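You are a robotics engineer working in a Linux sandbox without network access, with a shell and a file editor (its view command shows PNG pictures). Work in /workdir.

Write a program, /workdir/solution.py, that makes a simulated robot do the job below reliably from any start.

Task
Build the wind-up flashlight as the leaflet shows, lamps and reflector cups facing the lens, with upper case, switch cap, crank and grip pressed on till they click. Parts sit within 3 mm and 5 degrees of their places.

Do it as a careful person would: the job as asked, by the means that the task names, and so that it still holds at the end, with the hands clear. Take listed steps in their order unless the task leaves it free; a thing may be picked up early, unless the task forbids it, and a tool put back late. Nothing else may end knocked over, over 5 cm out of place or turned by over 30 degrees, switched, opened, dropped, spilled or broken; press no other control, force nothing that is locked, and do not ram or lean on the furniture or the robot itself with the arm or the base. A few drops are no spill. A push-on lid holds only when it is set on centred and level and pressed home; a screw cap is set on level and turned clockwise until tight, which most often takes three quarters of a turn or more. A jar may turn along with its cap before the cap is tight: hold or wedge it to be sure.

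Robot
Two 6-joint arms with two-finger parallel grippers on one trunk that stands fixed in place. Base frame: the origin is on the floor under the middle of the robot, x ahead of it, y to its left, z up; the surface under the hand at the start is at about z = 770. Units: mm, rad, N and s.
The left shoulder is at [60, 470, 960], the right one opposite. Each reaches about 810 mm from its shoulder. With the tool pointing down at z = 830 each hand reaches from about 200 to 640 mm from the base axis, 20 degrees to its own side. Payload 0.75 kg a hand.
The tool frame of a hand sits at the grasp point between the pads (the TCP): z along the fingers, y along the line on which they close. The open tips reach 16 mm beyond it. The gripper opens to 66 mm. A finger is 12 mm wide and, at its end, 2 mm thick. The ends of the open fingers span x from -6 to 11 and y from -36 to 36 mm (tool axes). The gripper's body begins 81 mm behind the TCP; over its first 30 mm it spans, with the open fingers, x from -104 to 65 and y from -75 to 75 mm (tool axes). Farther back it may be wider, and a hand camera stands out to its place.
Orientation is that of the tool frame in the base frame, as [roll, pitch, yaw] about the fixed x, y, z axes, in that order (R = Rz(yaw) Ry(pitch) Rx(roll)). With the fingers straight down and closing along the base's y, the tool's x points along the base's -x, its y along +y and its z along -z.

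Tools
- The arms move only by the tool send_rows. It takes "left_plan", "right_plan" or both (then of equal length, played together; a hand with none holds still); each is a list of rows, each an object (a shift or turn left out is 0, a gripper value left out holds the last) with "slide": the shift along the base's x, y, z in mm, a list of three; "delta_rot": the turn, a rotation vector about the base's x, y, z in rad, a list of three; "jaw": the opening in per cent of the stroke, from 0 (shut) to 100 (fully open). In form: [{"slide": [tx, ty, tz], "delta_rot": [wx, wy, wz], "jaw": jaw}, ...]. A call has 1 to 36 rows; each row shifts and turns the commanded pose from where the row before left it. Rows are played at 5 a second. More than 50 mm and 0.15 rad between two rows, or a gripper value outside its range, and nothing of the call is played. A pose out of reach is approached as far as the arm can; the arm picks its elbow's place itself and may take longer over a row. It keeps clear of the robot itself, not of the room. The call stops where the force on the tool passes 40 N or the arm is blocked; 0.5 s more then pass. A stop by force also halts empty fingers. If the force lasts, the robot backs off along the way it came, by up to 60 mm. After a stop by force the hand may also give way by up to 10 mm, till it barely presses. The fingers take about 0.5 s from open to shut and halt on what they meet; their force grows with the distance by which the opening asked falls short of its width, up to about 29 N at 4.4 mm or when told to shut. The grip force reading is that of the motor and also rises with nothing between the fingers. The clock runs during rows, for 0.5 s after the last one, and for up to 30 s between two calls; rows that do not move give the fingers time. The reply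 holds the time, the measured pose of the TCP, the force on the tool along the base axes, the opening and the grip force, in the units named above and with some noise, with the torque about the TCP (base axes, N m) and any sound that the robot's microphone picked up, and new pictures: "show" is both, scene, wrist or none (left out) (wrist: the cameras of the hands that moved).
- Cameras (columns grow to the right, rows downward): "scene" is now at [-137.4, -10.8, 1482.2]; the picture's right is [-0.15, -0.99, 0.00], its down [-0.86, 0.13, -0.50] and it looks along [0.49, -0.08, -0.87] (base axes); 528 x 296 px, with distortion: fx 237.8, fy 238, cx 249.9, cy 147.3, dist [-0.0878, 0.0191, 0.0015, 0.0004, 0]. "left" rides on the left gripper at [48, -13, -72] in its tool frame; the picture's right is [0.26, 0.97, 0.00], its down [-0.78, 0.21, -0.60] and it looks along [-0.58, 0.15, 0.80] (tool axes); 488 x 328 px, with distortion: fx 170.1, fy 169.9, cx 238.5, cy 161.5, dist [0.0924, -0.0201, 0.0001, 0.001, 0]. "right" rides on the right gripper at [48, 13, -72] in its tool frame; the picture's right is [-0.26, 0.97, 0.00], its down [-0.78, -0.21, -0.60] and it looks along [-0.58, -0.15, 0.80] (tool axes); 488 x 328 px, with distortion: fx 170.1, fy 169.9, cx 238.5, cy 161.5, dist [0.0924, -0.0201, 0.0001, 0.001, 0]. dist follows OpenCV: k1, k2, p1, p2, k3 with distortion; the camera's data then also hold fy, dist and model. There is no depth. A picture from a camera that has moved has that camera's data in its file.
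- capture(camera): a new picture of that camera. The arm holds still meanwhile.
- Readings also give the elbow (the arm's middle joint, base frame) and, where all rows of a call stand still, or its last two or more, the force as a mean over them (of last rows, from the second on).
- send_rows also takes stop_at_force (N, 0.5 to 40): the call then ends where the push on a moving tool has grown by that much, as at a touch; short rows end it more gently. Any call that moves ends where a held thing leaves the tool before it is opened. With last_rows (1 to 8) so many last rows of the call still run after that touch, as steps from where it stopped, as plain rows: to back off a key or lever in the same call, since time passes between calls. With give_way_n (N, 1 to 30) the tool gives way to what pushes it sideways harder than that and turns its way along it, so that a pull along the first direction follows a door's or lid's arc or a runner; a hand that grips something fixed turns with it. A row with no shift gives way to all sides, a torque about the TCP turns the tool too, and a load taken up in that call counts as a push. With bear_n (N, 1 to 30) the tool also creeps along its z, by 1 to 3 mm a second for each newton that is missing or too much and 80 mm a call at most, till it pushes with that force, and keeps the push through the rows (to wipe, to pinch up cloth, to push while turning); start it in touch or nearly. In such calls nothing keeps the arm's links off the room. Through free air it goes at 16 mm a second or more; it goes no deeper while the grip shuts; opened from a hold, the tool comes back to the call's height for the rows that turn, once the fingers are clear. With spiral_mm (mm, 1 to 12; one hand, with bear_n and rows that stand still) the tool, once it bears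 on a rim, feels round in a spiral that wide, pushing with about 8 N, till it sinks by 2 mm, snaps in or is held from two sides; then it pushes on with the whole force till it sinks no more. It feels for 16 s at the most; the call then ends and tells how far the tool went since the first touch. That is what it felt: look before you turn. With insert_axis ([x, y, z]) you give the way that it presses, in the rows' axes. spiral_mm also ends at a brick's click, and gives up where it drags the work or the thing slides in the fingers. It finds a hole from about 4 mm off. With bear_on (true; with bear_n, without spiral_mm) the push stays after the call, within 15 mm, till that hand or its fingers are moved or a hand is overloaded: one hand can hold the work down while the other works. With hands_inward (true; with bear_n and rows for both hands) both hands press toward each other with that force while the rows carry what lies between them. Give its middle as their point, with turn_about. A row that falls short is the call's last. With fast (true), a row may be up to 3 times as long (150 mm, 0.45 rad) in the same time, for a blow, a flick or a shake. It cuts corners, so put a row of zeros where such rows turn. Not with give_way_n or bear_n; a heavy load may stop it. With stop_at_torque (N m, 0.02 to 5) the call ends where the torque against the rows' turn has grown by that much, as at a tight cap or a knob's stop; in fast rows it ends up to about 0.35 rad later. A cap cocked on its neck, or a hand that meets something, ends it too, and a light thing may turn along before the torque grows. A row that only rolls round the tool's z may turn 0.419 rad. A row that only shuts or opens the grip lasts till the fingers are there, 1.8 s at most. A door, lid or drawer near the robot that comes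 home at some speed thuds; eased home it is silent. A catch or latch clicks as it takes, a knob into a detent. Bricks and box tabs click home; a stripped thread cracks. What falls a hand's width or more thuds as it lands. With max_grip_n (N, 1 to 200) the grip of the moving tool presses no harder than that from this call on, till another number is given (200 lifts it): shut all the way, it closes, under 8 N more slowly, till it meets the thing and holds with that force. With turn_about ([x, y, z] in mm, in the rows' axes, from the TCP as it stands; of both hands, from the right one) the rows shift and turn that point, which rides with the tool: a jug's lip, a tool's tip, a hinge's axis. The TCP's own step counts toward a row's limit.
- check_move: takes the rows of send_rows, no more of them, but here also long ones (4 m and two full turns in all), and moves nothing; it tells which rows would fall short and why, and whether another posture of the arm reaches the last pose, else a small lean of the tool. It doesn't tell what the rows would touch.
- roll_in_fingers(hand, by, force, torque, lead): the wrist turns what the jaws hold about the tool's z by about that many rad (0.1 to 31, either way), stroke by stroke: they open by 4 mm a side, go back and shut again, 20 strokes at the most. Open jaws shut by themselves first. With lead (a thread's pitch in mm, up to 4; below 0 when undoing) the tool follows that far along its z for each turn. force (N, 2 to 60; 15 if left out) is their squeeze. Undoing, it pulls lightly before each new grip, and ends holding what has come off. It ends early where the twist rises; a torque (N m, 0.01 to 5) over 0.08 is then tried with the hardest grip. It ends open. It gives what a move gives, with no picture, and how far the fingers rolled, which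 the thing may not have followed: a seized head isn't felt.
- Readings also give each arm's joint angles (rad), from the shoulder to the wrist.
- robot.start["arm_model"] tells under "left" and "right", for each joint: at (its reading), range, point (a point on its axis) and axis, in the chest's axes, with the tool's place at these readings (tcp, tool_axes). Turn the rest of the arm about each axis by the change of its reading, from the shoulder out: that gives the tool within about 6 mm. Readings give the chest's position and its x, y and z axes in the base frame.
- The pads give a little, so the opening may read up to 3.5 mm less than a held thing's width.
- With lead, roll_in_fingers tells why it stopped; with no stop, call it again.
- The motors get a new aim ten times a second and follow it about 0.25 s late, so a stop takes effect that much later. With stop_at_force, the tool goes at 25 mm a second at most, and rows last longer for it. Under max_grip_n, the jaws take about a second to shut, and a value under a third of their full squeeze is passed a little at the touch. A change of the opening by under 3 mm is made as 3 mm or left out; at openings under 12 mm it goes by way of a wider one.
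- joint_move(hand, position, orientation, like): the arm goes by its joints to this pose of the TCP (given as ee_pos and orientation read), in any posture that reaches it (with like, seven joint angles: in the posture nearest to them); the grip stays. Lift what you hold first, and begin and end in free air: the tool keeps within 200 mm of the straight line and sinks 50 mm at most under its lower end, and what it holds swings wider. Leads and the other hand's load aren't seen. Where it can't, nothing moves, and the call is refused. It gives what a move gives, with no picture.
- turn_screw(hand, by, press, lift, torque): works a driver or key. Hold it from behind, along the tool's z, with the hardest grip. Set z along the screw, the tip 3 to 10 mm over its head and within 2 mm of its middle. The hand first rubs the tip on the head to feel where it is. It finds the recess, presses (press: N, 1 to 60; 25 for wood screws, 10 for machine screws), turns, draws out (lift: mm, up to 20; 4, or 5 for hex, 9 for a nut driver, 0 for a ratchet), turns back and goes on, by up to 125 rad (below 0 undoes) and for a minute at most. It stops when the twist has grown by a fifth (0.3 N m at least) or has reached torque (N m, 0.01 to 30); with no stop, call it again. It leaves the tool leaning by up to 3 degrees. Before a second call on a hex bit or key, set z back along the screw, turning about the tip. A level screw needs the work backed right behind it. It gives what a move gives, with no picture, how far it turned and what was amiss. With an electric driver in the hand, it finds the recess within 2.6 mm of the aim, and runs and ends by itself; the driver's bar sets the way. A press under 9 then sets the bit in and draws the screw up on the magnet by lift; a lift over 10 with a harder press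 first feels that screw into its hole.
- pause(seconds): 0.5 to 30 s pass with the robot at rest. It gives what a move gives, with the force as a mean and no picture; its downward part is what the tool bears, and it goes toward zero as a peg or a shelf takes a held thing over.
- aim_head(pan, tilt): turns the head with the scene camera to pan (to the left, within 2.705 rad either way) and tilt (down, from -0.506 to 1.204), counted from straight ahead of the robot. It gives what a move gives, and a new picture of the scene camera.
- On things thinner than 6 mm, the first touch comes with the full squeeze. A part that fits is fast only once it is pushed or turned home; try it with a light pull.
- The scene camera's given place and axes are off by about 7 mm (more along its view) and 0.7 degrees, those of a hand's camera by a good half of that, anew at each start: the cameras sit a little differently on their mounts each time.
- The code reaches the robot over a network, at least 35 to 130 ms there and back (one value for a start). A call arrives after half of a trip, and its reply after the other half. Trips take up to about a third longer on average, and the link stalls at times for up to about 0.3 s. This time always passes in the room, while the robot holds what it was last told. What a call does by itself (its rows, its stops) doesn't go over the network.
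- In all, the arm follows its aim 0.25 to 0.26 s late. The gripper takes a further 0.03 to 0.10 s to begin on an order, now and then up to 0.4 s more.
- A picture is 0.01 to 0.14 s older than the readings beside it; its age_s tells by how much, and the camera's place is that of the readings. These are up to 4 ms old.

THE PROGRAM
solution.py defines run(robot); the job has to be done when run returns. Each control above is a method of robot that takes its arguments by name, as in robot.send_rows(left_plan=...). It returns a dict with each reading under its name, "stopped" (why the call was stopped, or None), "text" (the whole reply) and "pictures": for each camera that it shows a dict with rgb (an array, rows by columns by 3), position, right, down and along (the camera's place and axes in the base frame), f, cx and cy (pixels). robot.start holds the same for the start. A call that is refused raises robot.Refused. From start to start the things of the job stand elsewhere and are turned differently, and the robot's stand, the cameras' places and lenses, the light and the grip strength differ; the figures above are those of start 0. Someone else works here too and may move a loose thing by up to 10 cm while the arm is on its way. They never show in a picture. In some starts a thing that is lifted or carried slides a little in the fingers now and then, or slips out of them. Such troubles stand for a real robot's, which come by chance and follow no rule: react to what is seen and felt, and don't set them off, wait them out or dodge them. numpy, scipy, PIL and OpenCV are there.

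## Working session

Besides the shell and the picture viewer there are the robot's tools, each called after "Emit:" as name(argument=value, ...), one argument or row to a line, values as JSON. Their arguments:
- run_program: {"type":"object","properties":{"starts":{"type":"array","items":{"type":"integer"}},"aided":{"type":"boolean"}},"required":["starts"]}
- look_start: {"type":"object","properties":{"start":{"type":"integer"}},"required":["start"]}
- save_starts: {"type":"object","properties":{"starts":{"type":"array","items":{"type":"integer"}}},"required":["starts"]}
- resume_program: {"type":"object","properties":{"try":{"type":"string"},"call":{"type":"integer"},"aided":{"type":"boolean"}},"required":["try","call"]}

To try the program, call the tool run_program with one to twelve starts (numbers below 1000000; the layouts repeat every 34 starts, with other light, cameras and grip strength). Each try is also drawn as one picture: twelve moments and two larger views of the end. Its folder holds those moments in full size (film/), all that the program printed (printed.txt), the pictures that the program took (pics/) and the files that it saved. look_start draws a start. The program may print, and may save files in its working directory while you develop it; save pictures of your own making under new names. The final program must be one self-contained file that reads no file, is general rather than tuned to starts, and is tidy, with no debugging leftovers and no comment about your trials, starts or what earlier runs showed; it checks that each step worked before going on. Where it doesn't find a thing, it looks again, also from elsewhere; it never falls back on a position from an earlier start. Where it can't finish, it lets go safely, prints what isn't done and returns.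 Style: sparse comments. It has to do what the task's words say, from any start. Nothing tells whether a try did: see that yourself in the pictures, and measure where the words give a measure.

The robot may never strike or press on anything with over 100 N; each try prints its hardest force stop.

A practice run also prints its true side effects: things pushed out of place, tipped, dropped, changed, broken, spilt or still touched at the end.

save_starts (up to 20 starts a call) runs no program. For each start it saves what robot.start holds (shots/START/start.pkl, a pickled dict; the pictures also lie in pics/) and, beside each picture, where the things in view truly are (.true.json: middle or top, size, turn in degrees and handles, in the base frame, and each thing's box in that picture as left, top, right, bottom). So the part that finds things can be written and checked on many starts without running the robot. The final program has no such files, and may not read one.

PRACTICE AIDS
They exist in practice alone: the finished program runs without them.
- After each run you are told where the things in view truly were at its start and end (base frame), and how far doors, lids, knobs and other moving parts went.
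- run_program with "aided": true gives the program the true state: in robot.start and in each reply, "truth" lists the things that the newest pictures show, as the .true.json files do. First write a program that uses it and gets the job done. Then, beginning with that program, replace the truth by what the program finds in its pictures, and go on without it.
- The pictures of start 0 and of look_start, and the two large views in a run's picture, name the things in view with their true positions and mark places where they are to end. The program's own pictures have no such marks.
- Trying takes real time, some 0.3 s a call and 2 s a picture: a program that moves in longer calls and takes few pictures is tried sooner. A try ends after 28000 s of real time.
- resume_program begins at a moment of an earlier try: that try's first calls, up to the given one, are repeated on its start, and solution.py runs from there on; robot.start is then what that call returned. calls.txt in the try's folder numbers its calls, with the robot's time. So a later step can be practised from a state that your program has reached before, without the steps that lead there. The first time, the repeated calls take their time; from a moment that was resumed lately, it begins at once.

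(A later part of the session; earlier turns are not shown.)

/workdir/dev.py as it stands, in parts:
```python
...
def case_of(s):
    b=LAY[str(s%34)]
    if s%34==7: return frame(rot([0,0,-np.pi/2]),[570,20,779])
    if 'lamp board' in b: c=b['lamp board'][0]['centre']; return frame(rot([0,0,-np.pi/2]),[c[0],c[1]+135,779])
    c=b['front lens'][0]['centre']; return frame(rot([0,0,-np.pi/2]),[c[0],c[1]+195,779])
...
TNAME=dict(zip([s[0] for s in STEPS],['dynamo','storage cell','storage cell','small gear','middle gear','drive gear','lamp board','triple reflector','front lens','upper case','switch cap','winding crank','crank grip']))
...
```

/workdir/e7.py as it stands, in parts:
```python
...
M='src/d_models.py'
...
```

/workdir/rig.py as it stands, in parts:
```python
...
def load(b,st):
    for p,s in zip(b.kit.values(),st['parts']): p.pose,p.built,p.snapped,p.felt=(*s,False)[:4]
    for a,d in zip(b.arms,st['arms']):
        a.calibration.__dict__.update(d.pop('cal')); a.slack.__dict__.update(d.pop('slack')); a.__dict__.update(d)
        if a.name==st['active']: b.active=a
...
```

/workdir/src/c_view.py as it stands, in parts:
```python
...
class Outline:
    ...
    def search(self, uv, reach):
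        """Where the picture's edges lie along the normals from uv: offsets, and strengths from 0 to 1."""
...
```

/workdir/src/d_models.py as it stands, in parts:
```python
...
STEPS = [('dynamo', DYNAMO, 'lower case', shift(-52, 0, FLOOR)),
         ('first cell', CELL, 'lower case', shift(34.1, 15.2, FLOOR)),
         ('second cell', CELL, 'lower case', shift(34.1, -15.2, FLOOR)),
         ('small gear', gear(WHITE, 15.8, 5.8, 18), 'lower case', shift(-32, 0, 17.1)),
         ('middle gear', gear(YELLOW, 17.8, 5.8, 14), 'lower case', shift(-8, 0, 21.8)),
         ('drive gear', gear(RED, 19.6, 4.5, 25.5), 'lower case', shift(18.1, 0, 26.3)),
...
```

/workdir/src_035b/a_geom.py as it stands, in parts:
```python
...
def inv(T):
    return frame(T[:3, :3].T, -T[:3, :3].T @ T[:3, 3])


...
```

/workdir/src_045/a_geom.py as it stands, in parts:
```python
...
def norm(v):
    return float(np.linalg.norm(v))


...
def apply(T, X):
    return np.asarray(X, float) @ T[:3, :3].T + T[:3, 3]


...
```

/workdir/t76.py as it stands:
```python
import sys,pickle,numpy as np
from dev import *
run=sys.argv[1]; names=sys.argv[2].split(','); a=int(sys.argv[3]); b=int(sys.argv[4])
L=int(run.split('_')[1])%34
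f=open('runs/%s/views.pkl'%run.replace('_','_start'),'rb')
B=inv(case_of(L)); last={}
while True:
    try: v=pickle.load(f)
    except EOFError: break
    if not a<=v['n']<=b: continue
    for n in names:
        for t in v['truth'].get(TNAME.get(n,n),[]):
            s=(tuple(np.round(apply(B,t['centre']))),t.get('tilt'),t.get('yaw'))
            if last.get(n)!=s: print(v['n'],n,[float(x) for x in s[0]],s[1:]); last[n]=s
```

```bash
cd /workdir; cat t77.py; for b in 044 046 047; do python t77.py $b; done 2>&1 | cut -c1-220
```

```text
import re,sys,glob,pickle,numpy as np
from dev import *
for fn in sorted(sum([glob.glob('/workdir/runs/%s*/log.txt'%a) for a in sys.argv[1:]],[])):
    on=False; S={}
    f=open(fn.replace('log.txt','sends.pkl'),'rb')
    while True:
        try: r=pickle.load(f); S[r[0]]=r
        except EOFError: break
    for l in open(fn):
        if '> hook_over' in l:
            on=True; w=l.split(); n=int(w[0]); arm=w[3]; lows=[]; first=None; pad=None
            rep=S[n][3]; q=read_joints(arm,rep); side=1 if arm=='right' else -1
            el=q[2]
        elif on and re.search(r'< hook_over|! hook_over',l):
            print(fn.split('/')[3][:3],fn.split('/')[3][9:],'L%d'%(int(fn.split('/')[3][9:])%34),n,arm[0],'x%.0f'%pad[0],'side',first,'elbow %.2f'%el,' '.join(lows),l.split()[-1]); on=False
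        elif on:
            m=re.search(r'< lower (\S+) F(\S+)',l)
            if m: lows.append('%.1f|%s'%(float(m[1]),m[2]))
            m=re.search(r'\. \w (\w+) \d+ pad (\S+)',l)
            if m and pad is None: pad=[float(x) for x in m[2].split(',')]; first='+' if pad[1]<0 else '-'
044 122 L20 653 r x-1 side + elbow 1.08 14.4|4 8.8|0 1.5|7 True
044 124 L22 804 r x19 side + elbow 0.97 14.9|2 7.5|1 1.5|7 True
044 125 L23 616 l x0 side + elbow 1.04 15.1|3 6.5|1 1.7|7 True
044 127 L25 676 r x-1 side + elbow 1.13 15.2|4 10.0|7 3.2|9 True
044 127 L25 755 r x20 side + elbow 1.07 14.5|1 13.1|8 False
044 127 L25 773 r x21 side + elbow 1.08 14.9|0 13.5|8 False
044 127 L25 790 r x20 side + elbow 1.08 15.4|2 7.5|1 1.7|6 True
044 128 L26 603 r x-1 side - elbow 1.15 14.9|2 7.7|1 1.2|7 True
044 129 L27 551 r x0 side - elbow 1.13 15.1|2 7.5|-0 0.8|7 True
044 130 L28 563 r x18 side + elbow 0.83 14.9|3 12.7|6 False
044 130 L28 584 r x16 side + elbow 0.96 15.1|1 8.1|1 1.2|7 True
044 133 L31 555 l x2 side - elbow 1.20 14.6|6 10.9|8 False
044 133 L31 578 l x-1 side + elbow 1.08 15.4|5 14.5|7 False
044 133 L31 596 l x0 side - elbow 1.09 14.5|7 14.6|6 False
044 133 L31 659 l x1 side + elbow 1.07 14.8|4 14.5|11 False
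044 133 L31 682 l x-1 side + elbow 1.06 15.3|4 14.5|9 False
044 133 L31 702 l x0 side + elbow 1.07 14.9|3 14.6|6 False
044 133 L31 765 l x-20 side + elbow 1.16 15.4|6 14.4|8 False
044 133 L31 784 l x-20 side + elbow 1.16 15.3|4 14.6|7 False
044 133 L31 803 l x-22 side + elbow 1.13 15.2|0 7.4|-0 1.9|10 True
044 135 L33 555 l x-0 side - elbow 1.21 15.0|5 15.1|8 False
044 135 L33 575 l x1 side + elbow 1.20 14.9|2 8.4|5 1.9|6 True
044 153 L17 610 l x-1 side - elbow 1.18 14.9|0 8.1|-2 2.1|8 True
046 164 L28 579 r x39 side + elbow 0.95 16.2|2 8.0|1 1.3|8 True
046 165 L29 630 l x-11 side + elbow 0.88 15.4|1 7.5|-0 2.0|7 True
046 166 L30 540 l x26 side - elbow 1.12 15.0|2 7.2|-1 2.0|7 True
046 168 L32 649 r x38 side + elbow 0.93 15.4|1 8.3|0 1.6|6 True
046 170 L0 589 l x28 side + elbow 1.04 15.9|1 7.4|4 2.0|6 True
046 171 L1 569 l x26 side + elbow 0.75 15.3|2 6.7|1 1.9|6 True
046 172 L2 734 r x37 side + elbow 0.94 16.4|2 there')
046 172 L2 799 l x14 side + elbow 0.91 15.7|2 7.9|4 1.7|7 True
046 173 L3 762 l x11 side + elbow 1.04 15.9|-0 8.5|2 1.8|6 True
046 174 L4 537 l x8 side - elbow 1.10 15.4|1 14.2|6 14.1|9 10.4|6 False
046 174 L4 578 l x10 side + elbow 1.04 16.0|0 15.0|10 14.9|10 14.4|7 False
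046 174 L4 620 l x8 side + elbow 0.95 16.1|1 7.7|2 1.8|10 True
046 175 L5 563 r x23 side + elbow 1.13 15.0|1 9.0|6 1.8|8 True
047 177 L7 581 l x-27 side + elbow 0.81 15.9|1 8.8|-0 4.7|6 True
047 178 L8 687 l x-28 side + elbow 0.77 15.5|0 7.5|2 2.5|6 True
047 179 L9 606 l x25 side + elbow 1.10 15.7|1 8.9|2 1.8|8 True
047 180 L10 624 r x40 side + elbow 0.97 14.2|-1 19.8|6 19.1|8 18.6|11 False
047 180 L10 659 r x37 side + elbow 1.01 15.1|0 14.5|6 16.9|7 there')
047 180 L10 732 r x37 side + elbow 0.92 16.6|6 15.6|12 15.9|7 16.1|7 False
047 180 L10 767 r x37 side + elbow 1.01 16.1|1 9.5|6 8.3|4 1.5|7 True
047 181 L11 614 r x22 side + elbow 1.06 16.2|1 9.3|7 8.6|4 1.6|11 True
047 182 L12 819 r x38 side + elbow 0.91 16.1|-1 18.9|6 18.5|8 18.2|8 False
047 182 L12 851 r x37 side + elbow 0.93 14.3|0 12.9|8 12.8|7 13.0|7 False
047 182 L12 891 r x38 side + elbow 0.93 15.4|-0 8.5|2 1.0|6 True
047 183 L13 612 l x25 side + elbow 1.03 15.6|1 8.5|1 2.0|6 True
047 184 L14 850 r x36 side + elbow 0.95 15.2|-0 there')
047 184 L14 911 r x38 side + elbow 0.98 16.4|4 15.4|10 15.0|8 16.5|8 False
047 184 L14 951 r x39 side - elbow 1.07 17.8|7 17.9|6 17.8|9 17.0|11 False
047 184 L14 991 r x37 side + elbow 1.09 16.3|0 15.2|7 15.8|9 17.4|6 False
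047 184 L14 1119 r x23 side + elbow 0.83 15.5|0 6.8|2 2.8|6 True
047 185 L15 571 l x12 side + elbow 0.93 15.2|2 7.5|2 1.6|7 True
047 186 L16 609 r x25 side + elbow 1.05 14.5|2 16.1|8 15.5|8 15.4|7 False
047 186 L16 644 r x23 side + elbow 1.21 15.3|1 8.8|1 1.1|7 True
```

```bash
cd /workdir; cat hooktest2.py; cat t78.py; python t78.py 049 | cut -c1-200 | tail -60
```

```text
import rig
from rig import *
from hooktest import truths
def pinch(self, x, y):
    reflector, terrain = self.kit['reflector'], self.terrain()
    holds = np.array([h[0] for h in hold((x, y, 25), 48, pitch=(-67.5, 67.5))])
    poses = reflector.seat @ holds
    choices = [cheapest(poses, strain(arm, poses) + (arm is not self.active), lambda T: terrain.crowding(T, 58)) for arm in self.arms]
    arm, (T, c) = min(zip(self.arms, choices), key=lambda choice: choice[1][1])
    if T is None: return log("PINCH none")
    G_ = inv(reflector.seat) @ T
    self.use(arm)
    self.go(arm, shift(z=28) @ T, 58, terrain)
    self.refit_host(reflector, [self.look(arm)])
    self.hover(arm, shift(z=14) @ reflector.seat @ G_)
    self.refit_host(reflector, [self.look(arm)])
    goal = apply(reflector.seat @ G_, PAD)
    arm.settle(PAD, goal + 10*EZ, 0.8, 4)
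    h = arm.lower(PAD, goal, 0.5)
    arm.settle(PAD, goal, 0.4, 4)
    e = apply(arm.pose, PAD) - goal
    arm.grip(45); w = arm.width; e2 = apply(arm.pose, PAD) - goal
    arm.grip(58); self.loosen(1.0); arm.rise(18)
    log('PINCH', arm.name[0], show(T), 'c%.1f' % c, x, y, 'err', f1(e), 'then', f1(e2), 'w%.1f' % w)
def measure(b):
    views = b.close_views(np.array([50, 0, 20.0])); out = []
    for n in 'lamp board', 'reflector', 'lens':
        p = b.kit[n]; b.track(p, views); out.append(apply(inv(p.seat), p.centre)[1])
    log('PLATES', f1(out), 'case', f1(b.kit['lower case'].pose[:2, 3]), truths(b))
def enter(self, arm, point, goal, side, roll, y):
    level = arm.pose
    def place(y, z): return goal + (0, side * y, z)
    def tilted(y, z):
        R = rot(EX * side * roll * DEG) @ level[:3, :3]
        return frame(R, place(y, z) - R @ point)
    def where():
        d = apply(arm.pose, point) - goal; return d[0], d[1]*side, d[2]
    if not strain(arm, tilted(0,12)[None])[0] < strain(arm, level[None])[0] + 14: return 'skip'
    tr=[]
    def note(tag=''): tr.append(tag+'%.1f,%.1f,%.1f|%.0f'%(*where(),arm.force))
    if roll:
        self.hover(arm, tilted(-1.5, 26))
        arm.settle(point, place(-1.5, 21), 0.5)
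        arm.lower(point, place(-1.5, 0), 16); note()
        arm.ease()
        arm.settle(point, place(y, min(16.2, where()[2])), 0.5, 3); note()
        h = arm.lower(point, place(y, 0), 8.5); note('L')
    else:
        arm.settle(point, place(y, 18.5), 0.35); note()
        h = arm.lower(point, place(y, 0), 8.5); note('L')
    res = 'OK' if h < 9.9 else 'FAIL'
    if res == 'OK':
        if roll:
            arm.line(frame(level[:3,:3], place(0.9, 7.5) - level[:3,:3] @ point)); note('U')
            arm.settle(point, place(0.9, 6.5), 0.6, 3)
        h = arm.lower(point, place(0.9, 0), 4.6); note('L')
        if h > 5.2: res = 'FAIL2'
    return res + ' ' + ' '.join(tr)
VARIANTS=[(0,0.9),(0,0.9),(0,0.9),(7,1.7),(7,1.7)]
def run(robot):
    G.robot=Count(robot); G.L=int(truth_of(robot)); b=Builder(G.robot)
    try:
        b.find_bench(); b.take_stock(sum((b.calibrate(a) for a in b.arms), []))
        for n in 'dynamo','first cell','second cell','drive gear','lamp board','reflector','lens': b.build(b.kit[n])
        part=b.kit['upper case']; G.part=part
        class Done(Exception): pass
        for side in 1,-1,1:
            measure(b)
            for x in -7.5, 7.5: pinch(b, x, 1.8*side)
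            measure(b); todo=list(VARIANTS)
            def insert(arm,T):
                kind=part.kind
                while todo:
                    T = b.carry(arm, T, seats(part), EZ * (kind.entry + 9), SEAT_PLAY, True)
                    point=apply(b.held[1] @ inv(T) @ part.seat, kind.nose); goal=apply(part.seat,kind.nose)
                    v=todo.pop(0); n=G.robot.n; before=truths(b)
                    try: r=enter(b,arm,point,goal,side,*v)
                    except Trouble as e: r='TROUBLE %s'%e
                    if r.startswith(('FAIL','TROU')): arm.shot(); r+='\n      before '+before+'\n      after '+truths(b)
                    log('TRIAL',v,side,arm.name[0],'x%.0f'%apply(arm.pose,PAD)[0],'n%d'%(G.robot.n-n),r)
                    b.check_hold(arm); arm.ease(); b.loosen(1.0)
                    arm.rise(max(goal[2] + kind.entry + 8 - apply(arm.pose, point)[2], 6))
                raise Done
            b.insert=insert
            try: b.build(part)
            except Done: pass
            b.free_hand(); part.dislike[:]=0
    except Exception: log(traceback.format_exc()); print(traceback.format_exc()[-600:])
import re,sys,glob,collections
C=collections.defaultdict(collections.Counter)
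for fn in sorted(glob.glob('/workdir/runs/%s*/log.txt'%sys.argv[1])):
    row=[]
    for l in open(fn):
        m=re.search(r'TRIAL (\(.*?\)) (-?1) (\w) x(\S+) n(\d+) (\w+)',l)
        if m:
            if m[6]!='skip': C[m[1],m[2]][m[6]]+=1
            row.append(m[1].replace(' ','').replace(',','')[1:-1]+('+' if m[2]=='1' else '-')+{'OK':'o','skip':'s','FAIL':'F','FAIL2':'G','TROUBLE':'T'}[m[6]]); a=m[3]+m[4]
    print(fn.split('/')[3][9:],a,' '.join(row))
for k in sorted(C): print(k,dict(C[k]))
133 l25 00.9+o 00.9+o 00.9+o 71.7+F 71.7+o 00.9-o 00.9-o 00.9-o 71.7-o 71.7-o 00.9+F 00.9+G 00.9+o 71.7+o 71.7+o
172 r38 00.9+F 00.9+o 00.9+o 71.7+o 71.7+o 00.9-o 00.9-F 00.9-o 71.7-o 71.7-F 00.9+o 00.9+F 00.9+o 71.7+o 71.7+o
174 l10 00.9+G 00.9+G 00.9+o 71.7+o 71.7+o 00.9-F 00.9-F 00.9-o 71.7-F 71.7-s 00.9+G 00.9+o 00.9+o 71.7+o 71.7+F
177 l-29 00.9+o 00.9+G 00.9+o 71.7+o 71.7+F 00.9-G 00.9-G 00.9-o 71.7-s 71.7-s 00.9+o 00.9+o 00.9+o 71.7+o 71.7+o
180 r37 00.9+o 00.9+F 00.9+F 71.7+F 71.7+o 00.9-o 00.9-F 00.9-o 71.7-o 71.7-F 00.9+o 00.9+o 00.9+F 71.7+F 71.7+G
182 r37 00.9+o 00.9+o 00.9+F 71.7+o 71.7+o 00.9-o 00.9-o 00.9-o 71.7-o 71.7-F 00.9+o 00.9+o 00.9+o 71.7+F 71.7+o
184 r36 00.9+o 00.9+o 00.9+o 71.7+o 71.7+o 00.9-F 00.9-o 00.9-F 71.7-o 71.7-F 00.9+o 00.9+o 00.9+o 71.7+F 71.7+o
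186 r25 00.9+o 00.9+F 00.9+o 71.7+o 71.7+F 00.9-G 00.9-o 00.9-o 71.7-o 71.7-o 00.9+o 00.9+o 00.9+o 71.7+o 71.7+o
('(0, 0.9)', '-1') {'OK': 15, 'FAIL': 6, 'FAIL2': 3}
('(0, 0.9)', '1') {'OK': 35, 'FAIL': 8, 'FAIL2': 5}
('(7, 1.7)', '-1') {'OK': 8, 'FAIL': 5}
('(7, 1.7)', '1') {'FAIL': 8, 'OK': 23, 'FAIL2': 1}
```

```bash
cd /workdir; sed -n 1,25p hooktest.py; grep -h -A2 "TRIAL.*FAIL" runs/049_*/log.txt | grep -v before | grep -v '^--' | cut -c1-230 | head -80
```

```text
import rig
from rig import *
def hook(self, arm, point, goal, side, roll, pitch, diag):
    level = arm.pose
    ahead = -0.3*pitch
    def place(y, z): return goal + (ahead, side * y, z)
    def tilted(y, z):
        R = rot(EX * side * roll * DEG) @ rot(EY * pitch * DEG) @ level[:3, :3]
        return frame(R, place(y, z) - R @ point)
    def where():
        d = apply(arm.pose, point) - place(0,0); return d[0], d[1]*side, d[2]
    c = strain(arm, tilted(0,12)[None])[0]
    if not c < strain(arm, level[None])[0] + 14: return 'skip'
    tr=[]
    def note(tag=''): tr.append(tag+'%.1f,%.1f,%.1f|%.0f'%(*where(),arm.force))
    if diag:
        mid = 17.7 - 0.3*pitch - (9-roll)*0.15
        slope = 0.9 if pitch else 0.7
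        self.hover(arm, tilted(-9, mid+10))
        arm.settle(point, place(-7.5, mid+7.5*slope), 0.8); note()
        for y in -5.3, -3.2, -1.3, 0.3, 1.6, 2.3, 2.3:
            if arm.force > arm.TOUCH or y > 2 and where()[1] > 1.6: break
            arm.step(point, place(y, min(mid - slope*y, where()[2]))); note()
        h = arm.lower(point, place(2.0, 0), 8.5); note('L')
    else:
 561  TRIAL (7, 1.7) 1 l x26 n13 FAIL 0.9,-0.9,16.3|7 0.3,2.0,15.7|6 L1.2,2.2,15.8|8
      after low 0,1,17 t0; lam 50,3,20 t1; tri 60,3,20 t1; fro 70,2,19 t0; dri 18,3,39 t7; upp 0,3,45 t9
 920  TRIAL (0, 0.9) 1 l x25 n12 FAIL 0.4,2.1,18.1|0 L0.1,1.2,10.0|8
      after low 0,1,17 t0; lam 50,2,19 t0; tri 60,2,19 t0; fro 71,2,19 t2; dri 17,1,39 t1; upp -1,2,40 t6
 950  TRIAL (0, 0.9) 1 l x24 n14 FAIL2 0.2,0.7,19.0|-1 L-0.7,0.7,9.6|8 L-0.7,0.8,9.6|10
      after low -1,1,17 t0; lam 49,2,19 t0; tri 60,2,19 t0; fro 70,2,19 t2; dri 17,1,39 t3; upp -2,2,40 t6
 715  TRIAL (0, 0.9) 1 r x37 n11 FAIL 0.2,1.0,18.6|-1 L-1.1,1.4,10.9|10
      after low -1,1,17 t0; lam 50,1,19 t0; tri 60,2,19 t0; fro 70,2,19 t2; dri 17,1,39 t2; upp -1,3,40 t6
 939  TRIAL (0, 0.9) -1 r x38 n11 FAIL -0.1,1.1,18.0|1 L-0.8,0.7,10.5|9
      after low 0,0,17 t0; lam 50,0,19 t0; tri 61,0,19 t0; fro 72,-1,19 t4; dri 19,-1,39 t0; upp 0,-1,40 t6
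1021  TRIAL (7, 1.7) -1 r x38 n21 FAIL 0.5,-1.5,15.5|1 0.1,1.1,16.9|-0 L-0.8,1.8,12.5|8
      after low 1,-1,17 t0; lam 51,-2,19 t0; tri 61,-2,19 t0; fro 72,-2,19 t4; dri 19,-1,39 t0; upp 0,-2,42 t7
1159  TRIAL (0, 0.9) 1 r x37 n9 FAIL 0.3,1.0,18.6|1 L-1.0,0.8,14.0|8
      after low 0,0,17 t0; lam 50,0,20 t3; tri 60,0,20 t3; fro 70,0,20 t3; dri 18,0,39 t0; upp -1,1,46 t1
 501  TRIAL (0, 0.9) 1 l x11 n11 FAIL2 -0.1,1.2,18.1|-0 L-0.5,1.5,9.5|9 L-0.4,1.5,9.6|7
      after low 1,1,17 t0; lam 50,2,19 t0; tri 61,2,19 t2; fro 71,2,19 t0; dri 19,1,39 t1; upp 1,3,41 t7
 522  TRIAL (0, 0.9) 1 l x11 n13 FAIL2 -0.4,-0.5,15.7|1 L-0.3,0.7,9.1|9 L-0.1,0.8,9.2|10
      after low 1,1,17 t0; lam 51,2,19 t0; tri 61,1,19 t0; fro 72,2,19 t4; dri 19,1,39 t0; upp 1,3,40 t6
 713  TRIAL (0, 0.9) -1 l x26 n12 FAIL 0.2,1.1,19.0|-1 L0.9,1.2,13.0|7
      after low 0,0,17 t0; lam 50,-1,20 t3; tri 60,-1,19 t0; fro 71,-1,19 t3; dri 19,-1,39 t0; upp 0,-1,44 t3
 733  TRIAL (0, 0.9) -1 l x25 n12 FAIL -0.6,1.5,16.7|-0 L0.1,0.2,10.0|6
      after low 0,0,17 t0; lam 50,-1,19 t0; tri 61,-1,19 t0; fro 72,-1,19 t4; dri 19,-1,39 t0; upp 0,0,40 t6
 776  TRIAL (7, 1.7) -1 l x25 n17 FAIL 0.1,-1.5,15.5|3 0.2,0.6,17.2|3 L0.6,0.5,16.8|7
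      after low 1,0,17 t0; lam 50,1,20 t5; tri 61,0,20 t3; fro 71,-1,19 t0; dri 19,0,39 t0; upp 0,1,47 t8
 901  TRIAL (0, 0.9) 1 l x11 n13 FAIL2 -0.0,1.0,19.0|0 L0.1,0.8,9.0|7 L0.5,0.9,9.0|10
      after low 1,2,17 t0; lam 52,2,19 t0; tri 62,3,19 t0; fro 73,3,19 t5; dri 19,2,39 t0; upp 2,3,40 t6
 980  TRIAL (7, 1.7) 1 l x10 n9 FAIL -0.2,-1.4,15.8|-1 -0.2,1.6,15.6|1 L0.5,2.1,15.4|9
      after low 1,2,17 t0; lam 51,3,19 t0; tri 62,3,19 t0; fro 72,3,19 t0; dri 19,4,39 t8; upp 2,3,46 t9
 558  TRIAL (0, 0.9) 1 l x-29 n21 FAIL2 -0.3,1.6,18.7|-1 L1.0,0.8,8.5|2 L-0.4,1.7,6.0|7
      after low -1,1,17 t0; tri 60,2,19 t0; fro 70,3,19 t2; dri 17,1,39 t2; upp -2,2,40 t6
 653  TRIAL (7, 1.7) 1 l x-29 n18 FAIL 0.1,-1.4,15.1|2 1.1,0.9,15.7|2 L-0.1,3.1,10.3|8
      after low 0,1,17 t0; tri 61,2,19 t0; fro 71,2,19 t1; dri 17,1,39 t6; upp -2,3,44 t10
 775  TRIAL (0, 0.9) -1 l x-27 n19 FAIL2 0.4,0.0,20.5|0 L-0.2,1.3,8.3|3 L0.7,0.6,5.6|7
      after low 1,0,17 t0; lam 51,0,19 t0; tri 61,-1,19 t0; fro 72,-1,19 t4; dri 18,0,39 t1; upp 0,0,40 t6
 801  TRIAL (0, 0.9) -1 l x-29 n14 FAIL2 -0.8,-0.1,19.5|1 L-0.4,1.0,8.2|3 L-0.7,-0.1,7.6|8
      after low 0,0,17 t0; lam 51,0,19 t0; tri 61,0,19 t0; fro 71,0,20 t3; dri 17,0,39 t5; upp -2,-1,40 t6
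 602  TRIAL (0, 0.9) 1 r x37 n9 FAIL 0.1,0.7,18.0|-2 L-1.5,0.9,15.5|6
      after low 0,1,17 t0; lam 50,2,19 t0; tri 61,2,19 t0; fro 71,2,19 t1; dri 19,1,39 t0; upp -2,2,49 t2
 620  TRIAL (0, 0.9) 1 r x37 n10 FAIL -0.1,0.8,18.2|-0 L-1.1,1.4,14.9|8
      after low 0,1,17 t0; lam 50,2,19 t0; tri 61,2,19 t0; fro 71,2,19 t1; dri 18,1,39 t0; upp -2,3,48 t0
 648  TRIAL (7, 1.7) 1 r x37 n20 FAIL -1.2,-1.8,16.3|6 -1.1,1.8,17.3|2 L-0.4,2.1,14.0|7
      after low 0,1,17 t0; lam 50,3,19 t0; tri 60,2,19 t0; fro 71,3,19 t4; dri 18,1,39 t0; upp -1,2,44 t10
 826  TRIAL (0, 0.9) -1 r x39 n12 FAIL -0.0,1.1,18.0|-0 L-0.4,1.1,11.4|6
      after low -1,0,17 t0; lam 49,0,19 t0; tri 60,0,19 t0; dri 18,0,39 t0; upp 0,0,41 t6
 902  TRIAL (7, 1.7) -1 r x37 n18 FAIL 0.1,-2.2,15.7|4 -1.1,1.7,16.2|3 L-1.1,1.7,12.9|8
      after low 0,0,17 t0; lam 50,0,19 t0; tri 60,-1,19 t0; dri 17,0,39 t1; upp -1,0,43 t8
1054  TRIAL (0, 0.9) 1 r x38 n9 FAIL 0.2,0.7,18.5|-1 L-1.2,1.1,15.0|6
      after low 0,1,17 t0; lam 49,0,19 t2; tri 60,0,19 t0; dri 18,1,39 t0; upp -2,3,47 t0
1075  TRIAL (7, 1.7) 1 r x37 n14 FAIL 0.4,-1.9,14.9|1 -0.6,1.3,14.7|0 L-1.6,1.3,12.1|6
      after low 0,1,17 t0; lam 49,3,19 t0; tri 60,3,20 t1; dri 18,1,39 t0; upp -2,1,45 t9
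1102  TRIAL (7, 1.7) 1 r x37 n19 FAIL2 0.2,-1.6,15.4|-0 -0.9,1.2,14.9|1 L-1.5,1.7,9.6|6 U-0.2,2.0,12.2|5 L-1.1,2.2,10.9|11
      after low -1,1,17 t0; lam 49,3,19 t0; tri 60,3,19 t0; dri 17,2,39 t2; upp -1,4,40 t6
 706  TRIAL (0, 0.9) 1 r x37 n13 FAIL -0.1,1.0,19.0|-0 L-0.5,0.8,14.6|6
      after low -1,1,17 t0; lam 49,1,20 t2; tri 60,1,20 t2; fro 70,1,19 t1; dri 17,1,39 t0; upp -1,3,47 t0
 981  TRIAL (7, 1.7) -1 r x38 n21 FAIL 0.9,-2.1,15.1|5 -0.3,2.1,14.9|2 L-0.3,1.3,14.4|6
      after low 0,0,17 t0; lam 50,-1,19 t0; tri 61,-1,19 t0; fro 71,-1,19 t0; dri 18,-1,39 t6; upp 0,1,46 t7
1160  TRIAL (7, 1.7) 1 r x36 n14 FAIL 0.3,-2.2,14.2|1 0.0,1.6,13.9|3 L-1.4,2.3,14.0|7
      after low 0,1,17 t0; lam 49,2,19 t1; tri 60,2,20 t1; fro 70,3,20 t2; dri 17,3,40 t9; upp -2,1,47 t9
 934  TRIAL (0, 0.9) -1 r x37 n14 FAIL 0.0,0.6,19.0|0 L-1.3,0.2,11.3|11
      after low -1,0,17 t0; lam 50,-1,19 t0; tri 60,-1,19 t0; fro 71,0,19 t3; dri 17,0,39 t0; upp -1,0,40 t6
 981  TRIAL (0, 0.9) -1 r x37 n14 FAIL 0.3,1.2,19.4|-0 L-0.4,1.0,11.2|7
      after low -1,0,17 t0; lam 50,-1,19 t0; tri 60,-1,19 t0; fro 71,-1,19 t4; dri 18,0,39 t0; upp 0,0,40 t5
1028  TRIAL (7, 1.7) -1 r x37 n15 FAIL 0.1,-0.2,15.2|-0 0.0,1.1,16.1|-1 L-0.3,1.3,10.3|7
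      after low 1,0,17 t0; lam 50,-1,19 t0; tri 61,-1,19 t0; fro 72,-1,19 t1; dri 19,0,39 t1; upp 0,1,40 t8
1214  TRIAL (7, 1.7) 1 r x37 n14 FAIL -0.4,-1.1,16.4|6 0.3,1.8,15.7|2 L-0.3,2.3,15.3|6
      after low 0,1,17 t0; lam 50,3,19 t0; tri 60,3,19 t0; fro 70,3,19 t0; dri 17,3,39 t10; upp 0,2,46 t8
 500  TRIAL (0, 0.9) 1 r x23 n7 FAIL -0.1,0.6,18.2|-0 L-1.1,1.2,13.6|6
      after low 0,1,17 t0; lam 50,1,19 t1; tri 61,1,19 t1; fro 71,1,19 t0; dri 18,1,39 t0; upp -1,2,45 t3
 570  TRIAL (7, 1.7) 1 r x22 n13 FAIL 0.6,-1.6,14.6|1 -0.6,1.5,14.4|1 L-1.7,1.9,14.1|6
      after low 0,1,17 t0; lam 50,2,19 t1; tri 60,2,19 t0; fro 71,2,19 t2; dri 17,2,39 t7; upp -1,1,47 t8
 683  TRIAL (0, 0.9) -1 r x23 n12 FAIL2 0.1,0.7,18.9|0 L-0.8,0.5,9.9|9 L-0.9,0.5,9.7|10
      after low 0,0,17 t0; lam 50,-1,19 t0; tri 61,-1,19 t0; fro 71,-1,19 t4; dri 18,0,39 t0; upp 0,-1,40 t6
```

```bash
cd /workdir; cat > t79.py <<'EOF'
import re,sys,glob,collections,numpy as np
S=collections.defaultdict(list); M=collections.defaultdict(list)
for fn in sorted(sum([glob.glob('/workdir/runs/%s*/log.txt'%a) for a in sys.argv[1:]],[])):
    on=False; sup=[]
    for l in open(fn):
        if '> review' in l: on=True
        elif '==== BUILD' in l: on=False
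        elif on:
            m=re.search(r'~ track (.*?) sup (\S+)/(\S+) n(\d+)',l)
            if m: sup.append(float(m[2])/float(m[3]))
            m=re.search(r'< track (\w+) (.*?)@.* mis (\S+)',l)
            if m: S[m[2]].append((max(sup),m[1])); sup=[]; M[m[2]].append([float(x) for x in m[3].split(',')])
for k,v in S.items():
    r=np.array(sorted(x[0] for x in v)); m=np.array(M[k])
    print('%-12s n%d false %d'%(k,len(v),sum(x[1]=='False' for x in v)),r[:6].round(2),'med %.2f'%np.median(r),'mis',np.sort(np.hypot(m[:,0],m[:,1]))[-3:].round(1),np.sort(m[:,2])[-3:])
EOF
python t79.py 041 044 046 047; grep -n "def intrudes" -A14 src/h_search.py; grep -n "def resting_places" -A16 src/g_plan.py; grep -n "^def plan\b\|^def plan(" -A42 src/g_plan.py
```

```text
dynamo       n41 false 0 [0.95 1.   1.29 1.33 1.38 1.48] med 1.57 mis [0.7 0.8 1. ] [1.2 1.3 1.4]
small gear   n41 false 0 [1.   1.04 1.04 1.12 1.12 1.12] med 1.38 mis [0.9 1.1 7.5] [0.8 0.8 2.2]
middle gear  n41 false 0 [1.53 1.67 1.73 1.73 1.73 1.73] med 2.07 mis [0.5 0.6 0.7] [1.  1.1 1.6]
first cell   n41 false 0 [0.73 0.8  0.87 0.87 0.93 0.93] med 1.20 mis [1.  1.3 1.3] [2.6 2.6 3.4]
second cell  n41 false 0 [0.6  0.93 0.93 0.93 0.93 1.  ] med 1.27 mis [1.1 1.2 1.4] [1.1 3.1 3.5]
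drive gear   n41 false 0 [1.2  1.27 1.27 1.27 1.27 1.33] med 1.47 mis [0.7 0.7 0.9] [1.3 1.3 1.4]
lamp board   n41 false 0 [1.33 1.33 1.33 1.4  1.4  1.47] med 1.60 mis [2.3 2.3 2.6] [1.3 1.7 1.7]
reflector    n41 false 1 [0.62 0.66 0.69 0.69 0.72 0.72] med 0.84 mis [2.9 2.9 3.2] [1.3 1.6 1.8]
lens         n41 false 0 [0.73 0.76 0.76 0.76 0.79 0.79] med 0.88 mis [1.3 1.3 1.3] [1.1 1.1 1.4]
85:def intrudes(kind, T, others, depth=1.4):
86-    """Whether a part at T would take up the room of another body."""
87-    own = kind.shape.points[::len(kind.shape.points) // 40]
88-    for shape, S in others:
89-        if shape is BENCH or shape is not TABLE_TOP and norm(S[:3, 3] - T[:3, 3]) < 90 + 2 * kind.radius:
90-            theirs = apply(inv(T) @ S, shape.points)
91-            theirs = theirs[(np.abs(theirs - kind.middle) < kind.size / 2).all(1)]
92-            solid = UPPER_BULK if shape is UPPER_CASE.shape else shape
93-            if solid.distance(apply(inv(S) @ T, own)).min() < -depth or (kind.shape.distance(theirs) < -depth - 1.5).any():
94-                return True
95-    return False
96-
97-
98-def locate(kind, views, centre, others, radius=0.0, keep=8):
99-    """The best fit of a part that rests somewhere round centre, tried in all its ways of resting."""
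190:def resting_places(kind, terrain):
191-    """Poses in which a part can be put down on the mat, with their costs."""
192-    places = []
193-    for spot in terrain.free_spots(np.sort(kind.size)[1] / 2 + 14):
194-        for up in kind.ups:
195-            for R in headings(kind, up, np.pi / 6):
196-                T = set_down(kind, R, spot)
197-                X = apply(T, kind.shape.points[::5])
198-                if ground(X).min() == 0 and terrain.at(X)[:, 5].max() < 0.1 and steady(kind, T):
199-                    places.append((T, 0.5 * (kind.spins and abs(up[2]) < 0.9)))
200-    return places
201-
202-
203-def seats(part):
204-    """Where to let a part go, with the costs: one that does not click may slide down the last bit by itself."""
205-    return [(part.seat, 0)] + [(shift(z=0.55 * part.kind.entry) @ part.seat, 1.5)] * (not part.kind.clicks)
206-
243:def plan(arms, part, goals, terrain, graze):
244-    """The next move of a part to one of goals, or None: arm, grasp, its pose now and after, and whether that is the goal."""
245-    stops = [Stop(arms, part.kind, [(part.pose, 0)], TIGHT_PLAY if graze else PICK_PLAY),
246-             Stop(arms, part.kind, goals, SEAT_PLAY)]
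247-    if part.kind.clicks:
248-        stops[1].keep(part.kind.widths[stops[1].grasp] > FIRM_WIDTH)
249-    stops[0].check(terrain, graze)
250-    stops[1].check(terrain)
251-    costs = part.kind.costs + part.dislike
252-    cost, move = route(stops, terrain, costs)
253-    if cost > REGRASP + 1.5:
254-        stops += [Stop(arms, part.kind, [place], PICK_PLAY) for place in resting_places(part.kind, terrain)]
255-        move = route(stops, terrain, costs)[1]
256-    return move
257-
258-
259-def plan_stroke(arms, part, motions, terrain):
260-    """An arm, a grasp and the part's pose, of all that look alike, by which it can be led through some motions."""
261-    stop = Stop(arms, part.kind, [(part.pose, 0)], PICK_PLAY)
262-    stop.check(terrain)
263-    costs = stop.costs + [strain(arm, motions[:, None] @ stop.poses()).max(0) for arm in arms]
264-    costs += (part.kind.costs + part.dislike)[:, stop.grasp]
265-    if not np.isfinite(costs).any():
266-        raise Trouble(f'there is no room to take the {part.name}')
267-    k, i = np.unravel_index(costs.argmin(), costs.shape)
268-    return k, stop.grasp[i], stop.places[stop.turn[i]]
```

```bash
cd /workdir; python t76.py 047_184 "lower case,upper case,reflector" 840 1200 2>&1 | head -70; python lv.py 047_184 1030 1140 2 | cut -c1-170 | grep -v "^ *[0-9]* *\. " | head -70
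```

```text
848 lower case [-1.0, 1.0, 17.0] (0, -90.0)
848 upper case [0.0, 3.0, 70.0] (0, -90.0)
848 reflector [60.0, 1.0, 19.0] (180, -89.0)
850 upper case [-1.0, -1.0, 57.0] (0, -90.0)
880 lower case [0.0, 0.0, 17.0] (0, -90.0)
880 upper case [-81.0, -110.0, 13.0] (0, -90.0)
880 reflector [60.0, 0.0, 19.0] (180, -89.0)
907 upper case [-2.0, 5.0, 68.0] (1, -90.0)
911 upper case [-1.0, 0.0, 55.0] (0, -90.0)
945 lower case [0.0, 1.0, 17.0] (0, -90.0)
945 upper case [7.0, 4.0, 56.0] (8, -90.0)
945 reflector [61.0, 2.0, 24.0] (170, -90.0)
947 upper case [-1.0, 0.0, 57.0] (4, -90.0)
949 upper case [0.0, 1.0, 56.0] (1, -90.0)
951 upper case [-1.0, 1.0, 58.0] (1, -90.0)
989 lower case [-1.0, 0.0, 17.0] (0, -90.0)
989 upper case [-8.0, -13.0, 60.0] (3, -90.0)
989 reflector [60.0, 1.0, 19.0] (180, -90.0)
991 upper case [1.0, 1.0, 59.0] (1, -90.0)
1042 lower case [0.0, 2.0, 21.0] (7, -89.0)
1042 upper case [-81.0, -111.0, 13.0] (0, -90.0)
1042 reflector [61.0, 4.0, 23.0] (173, -89.0)
1074 lower case [0.0, 3.0, 21.0] (7, -89.0)
1074 upper case [-72.0, -111.0, 13.0] (0, -91.0)
1117 upper case [1.0, 0.0, 68.0] (0, -90.0)
1119 upper case [-2.0, 4.0, 57.0] (0, -89.0)
1159 lower case [0.0, 2.0, 17.0] (0, -90.0)
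1159 upper case [0.0, 2.0, 33.0] (0, -90.0)
1159 reflector [61.0, 2.0, 19.0] (180, -90.0)
1030 r lower -42.6,-110.6,10.6|-2,-4,2 -42.8,-110.3,9.7|3,4,2 -41.9,-111.2,7.8|3,4,5 w55.1
1032 < lower -0.24 F5
1033 r ease -41.9,-111.2,7.8|4,6,5 -41.9,-111.2,7.8|5,6,2 w55.1
1035 r grip -39.2,-112.0,5.0|2,2,-0 w62.1
1036 r rise -40.8,-111.8,9.2|-4,-3,-0 -38.7,-110.3,12.4|-0,-2,-2 -40.5,-112.5,18.0|7,6,-4 -38.5,-111.9,22.6|5,4,-3 w62.1
1039 > seek upper case@-80.3,-111.5,12.4 t0
1040 r travel 393.0,-220.0,206.9|4,1,0 w66.0
1041 l travel -109.9,-130.2,40.4|-4,4,2 w66.0
1042 l shot -109.7,-129.8,40.5|-4,5,1 w66.0
1042 ~ place_view score 0.47 0.3,0.8,0.1,0.0,-0.0,0.0
1043 l travel -55.4,-135.1,40.6|1,-1,2 w66.0
1044 l shot -55.4,-135.2,40.2|0,-0,2 w66.0
1044 ~ place_view score 0.38 -0.5,0.0,-0.0,-0.0,0.0,0.1
1046 l travel -88.5,-97.7,55.5|-2,2,-0 w66.0
1047 l shot -88.6,-97.6,55.5|-3,2,-0 w66.0
1047 ~ place_view score 0.46 -0.2,0.5,0.1,0.0,-0.0,-0.0
1047 ~ locate upper case sup 0.43/0.18 n1376 at -81.8,-112.1,13.6 t0
1047 ~ inspect upper case sup 0.42/0.18 n1374 at -81.8,-112.1,13.6 t0.2  TRUE -81.0,-111.0,13.0 t0
1047 ~ right_way_round upper case sup 0.43/0.18 n1379 at -81.8,-112.1,13.6 t0 odds 7.59
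1047 < inspect True upper case@-81.8,-112.1,13.6 t0 TRUE -81.0,-111.0,13.0 t0
1047 > move upper case@-81.8,-112.1,13.6 t0 -
1047 > grasp right upper case@-81.8,-112.1,13.6 t0 T(30.4,0.0,22.8 l23) . 0.00
1048 l travel -465.2,-217.3,209.4|5,-1,1 w66.0
1049 r travel -59.2,-111.6,42.5|-6,-6,1 w62.1
1050 r shot -59.6,-111.3,42.9|-5,-6,1 w62.1
1050 ~ place_view score 0.56 0.7,1.1,-0.4,0.0,-0.1,0.1
1050 ~ grasp upper case sup 0.52/0.18 n390 at -81.2,-112.4,13.6 t0.3  TRUE -81.0,-111.0,13.0 t0
1051 r line -56.4,-112.5,23.8|2,0,1 w62.1
1052 r shot -56.3,-112.7,23.5|0,1,2 w62.1
1052 ~ place_view score 0.60 -0.3,0.2,-0.1,0.0,-0.0,0.0
1052 ~ grasp upper case sup 0.52/0.18 n389 at -81.1,-112.5,13.5 t0.4  TRUE -81.0,-111.0,13.0 t0
1053 r settle -57.4,-111.5,22.8|-6,-6,1 -57.5,-113.1,22.6|-4,-5,-1 w62.1
1055 r lower -58.9,-111.6,21.6|-7,-7,1 -56.6,-112.5,18.4|3,5,0 -55.6,-113.3,14.1|4,4,-0 -59.2,-112.0,14.9|-5,-7,1 -56.9,-112.2,12.1|3,4,0 -57.0,-111.9,10.2|2,2,1 -57.1,-1
1061 < lower 0.74 F2
1062 r grip -57.3,-112.2,9.2|2,1,2 w55.3
1063 r rise -57.4,-112.0,13.0|-6,-7,-0 -57.6,-111.9,16.9|-4,-4,0 -57.6,-111.9,21.5|-1,-2,-2 w55.3
1065 > insert right T(-0.6,0.1,20.0 l0)
1066 r travel -35.7,-76.2,58.4|-2,-3,0 w0.0 stopped in row 7 (right hand): the held thing left the tool; the commanded pose is now the measured one STOP stopped in row 7 
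1066 ! carry Trouble('stopped in row 7 (right hand): the held thing left the tool; the commanded pose is now the measured one')
1066 ! insert Trouble('stopped in row 7 (right hand): the held thing left the tool; the commanded pose is now the measured one')
1066 ! move Trouble('stopped in row 7 (right hand): the held thing left the tool; the commanded pose is now the measured one')
1066 PRINT upper case: stopped in row 7 (right hand): the held thing left the tool; the commanded pose is now the measured one
1067 r grip -35.7,-76.2,58.4|-1,-0,-1 -35.6,-76.2,58.5|-2,-2,-1 w62.6
1069 r rise -36.7,-74.9,64.3|-6,-6,-0 -34.7,-76.7,64.3|-3,-3,-2 -36.8,-75.0,73.9|-2,-4,-2 -36.1,-76.0,75.6|-1,-2,-2 w62.6
1072 > seek upper case@-35.7,-76.2,12.8 t0
1073 r travel -28.4,-81.0,49.1|-4,-5,-0 w65.6
1074 r shot -28.5,-81.0,49.1|-5,-4,-0 w65.6
1074 ~ place_view score 0.41 0.4,-0.2,-0.2,-0.0,-0.0,0.0
1075 r travel -12.5,-47.0,70.4|6,8,-1 w65.6
1076 r shot -12.4,-46.8,71.0|6,7,-2 w65.6
1076 ~ place_view score 0.47 0.2,-0.2,-0.1,0.0,-0.1,0.0
1078 r travel -52.8,-100.6,39.8|1,1,2 w65.6
1079 r shot -52.7,-100.7,39.6|0,1,2 w65.6
1079 ~ place_view score 0.47 0.3,0.2,-0.1,0.0,-0.1,0.1
1079 ~ locate upper case sup 0.32/0.18 n1028 at -36.2,-113.2,13.5 t1
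1079 ~ inspect upper case sup 0.03/0.18 n1146 at -35.9,-78.6,13.1 t0.9  TRUE -72.0,-111.0,13.0 t0
1079 ~ right_way_round upper case sup 0.31/0.18 n1009 at -36.2,-113.2,13.6 t1 odds 2.80
1079 < inspect True upper case@-36.2,-113.2,13.6 t1 TRUE -72.0,-111.0,13.0 t0
1079 > move upper case@-36.2,-113.2,13.6 t1 -
1079 > is_free . T(-134.0,-100.0,0.0 l0)
1080 r travel 393.5,-219.3,206.9|4,1,2 w65.6
1081 l travel -174.8,-136.7,30.2|-0,0,2 w66.0
1082 l shot -174.8,-136.8,30.0|0,1,3 w66.0
1082 ~ place_view score 0.49 -0.3,-0.2,0.4,0.0,0.0,-0.0
1083 l travel -122.1,-114.9,49.2|-4,6,0 w66.0
1084 l shot -122.0,-114.9,49.3|-5,5,1 w66.0
1084 ~ place_view score 0.62 0.0,0.1,0.1,-0.0,-0.0,0.0
1085 l travel -151.8,-69.9,47.9|5,-6,-2 w66.0
1086 l shot -151.8,-70.0,48.0|4,-5,-1 w66.0
1086 ~ place_view score 0.42 0.5,-0.2,-0.3,-0.0,-0.0,-0.0
```

```bash
cd /workdir; cat > t80.py <<'EOF'
import pickle,sys,glob,numpy as np
from dev import *
for fn in sorted(sum([glob.glob('/workdir/runs/%s*/views.pkl'%a) for a in sys.argv[1:]],[])):
    L=int(fn.split('start')[1].split('/')[0])%34; f=open(fn,'rb'); B=inv(case_of(L)); out=[]; last=None
    while True:
        try: v=pickle.load(f)
        except EOFError: break
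        names=['lower case']+[s[0] for s in STEPS]
        bad=[]
        low=v['truth'].get('lower case',[None])[0]
        if low is None: continue
        c=apply(B,low['centre'])
        if low['tilt']>2: bad.append('low t%d y%.0f'%(low['tilt'],c[1]))
        for n,(pose,built),st in zip(names[1:],v['parts'][1:],STEPS):
            if built and n in names[:10] and low['tilt']<=2:
                l=v['truth'].get(TNAME[n],[])
                if l and not (n.endswith('cell') and len(l)<2):
                    d=min(norm(apply(B,t['centre'])-c+[0,0,17]-apply(st[3],st[1].middle)) for t in l)
                    if d>2.9: bad.append('%s %.0f'%(n,d))
        if bad!=last and (bad or last): out.append('%d:%s'%(v['n'],'/'.join(bad) or 'ok'))
        last=bad
    if out: print(fn.split('/')[3],' '.join(out)[:400])
EOF
python t80.py 044 046 047 048 049; for b in 048 049; do grep -h "TRIAL" runs/${b}_*/log.txt | grep -c "FAIL\|TROUBLE"; done
```

```text
044_start130 582:lamp board 4 620:ok
044_start153 1002:drive gear 3 1041:ok
046_start174 849:small gear 3 900:ok
047_start176 509:small gear 4 557:small gear 7 617:ok 648:low t5 y15 650:low t6 y16 666:low t3 y16 668:low t4 y16 684:low t3 y14 686:low t3 y17 717:low t10 y-111 768:low t16 y-99 841:dynamo 44/first cell 30/middle gear 8/drive gear 15/lamp board 42/reflector 51/lens 60 843:dynamo 44/first cell 31/middle gear 7/drive gear 16/lamp board 42/reflector 51/lens 60 846:dynamo 33/first cell 24/second cell 6/middle gea
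047_start178 452:low t6 y-2 454:low t5 y0 480:ok
047_start182 849:lamp board 5 889:ok
047_start184 945:lamp board 6/reflector 5 989:ok 1042:low t7 y2 1074:low t7 y3 1159:ok
048_start127 533:low t11 y-1 559:low t8 y-3 585:lens 6 613:ok 747:low t7 y2 818:ok
048_start133 529:lens 6 568:ok
048_start172 640:lens 6 672:drive gear 18 693:drive gear 46 724:drive gear 52 840:drive gear 51 913:drive gear 52
048_start177 720:lens 6 764:ok
048_start180 867:low t7 y-1
048_start181 473:low t8 y0 499:ok 688:low t7 y1 707:ok
048_start182 605:low t22 y-4 607:low t21 y-1 636:low t9 y6 663:ok 716:low t19 y-4 719:low t7 y-1 734:low t8 y3 761:low t7 y-2 780:ok 887:low t7 y1 906:ok
048_start184 902:lens 6 930:ok
048_start186 407:low t8 y0 424:ok 617:low t7 y3 639:low t4 y1 661:low t7 y3 687:ok
75
36
```

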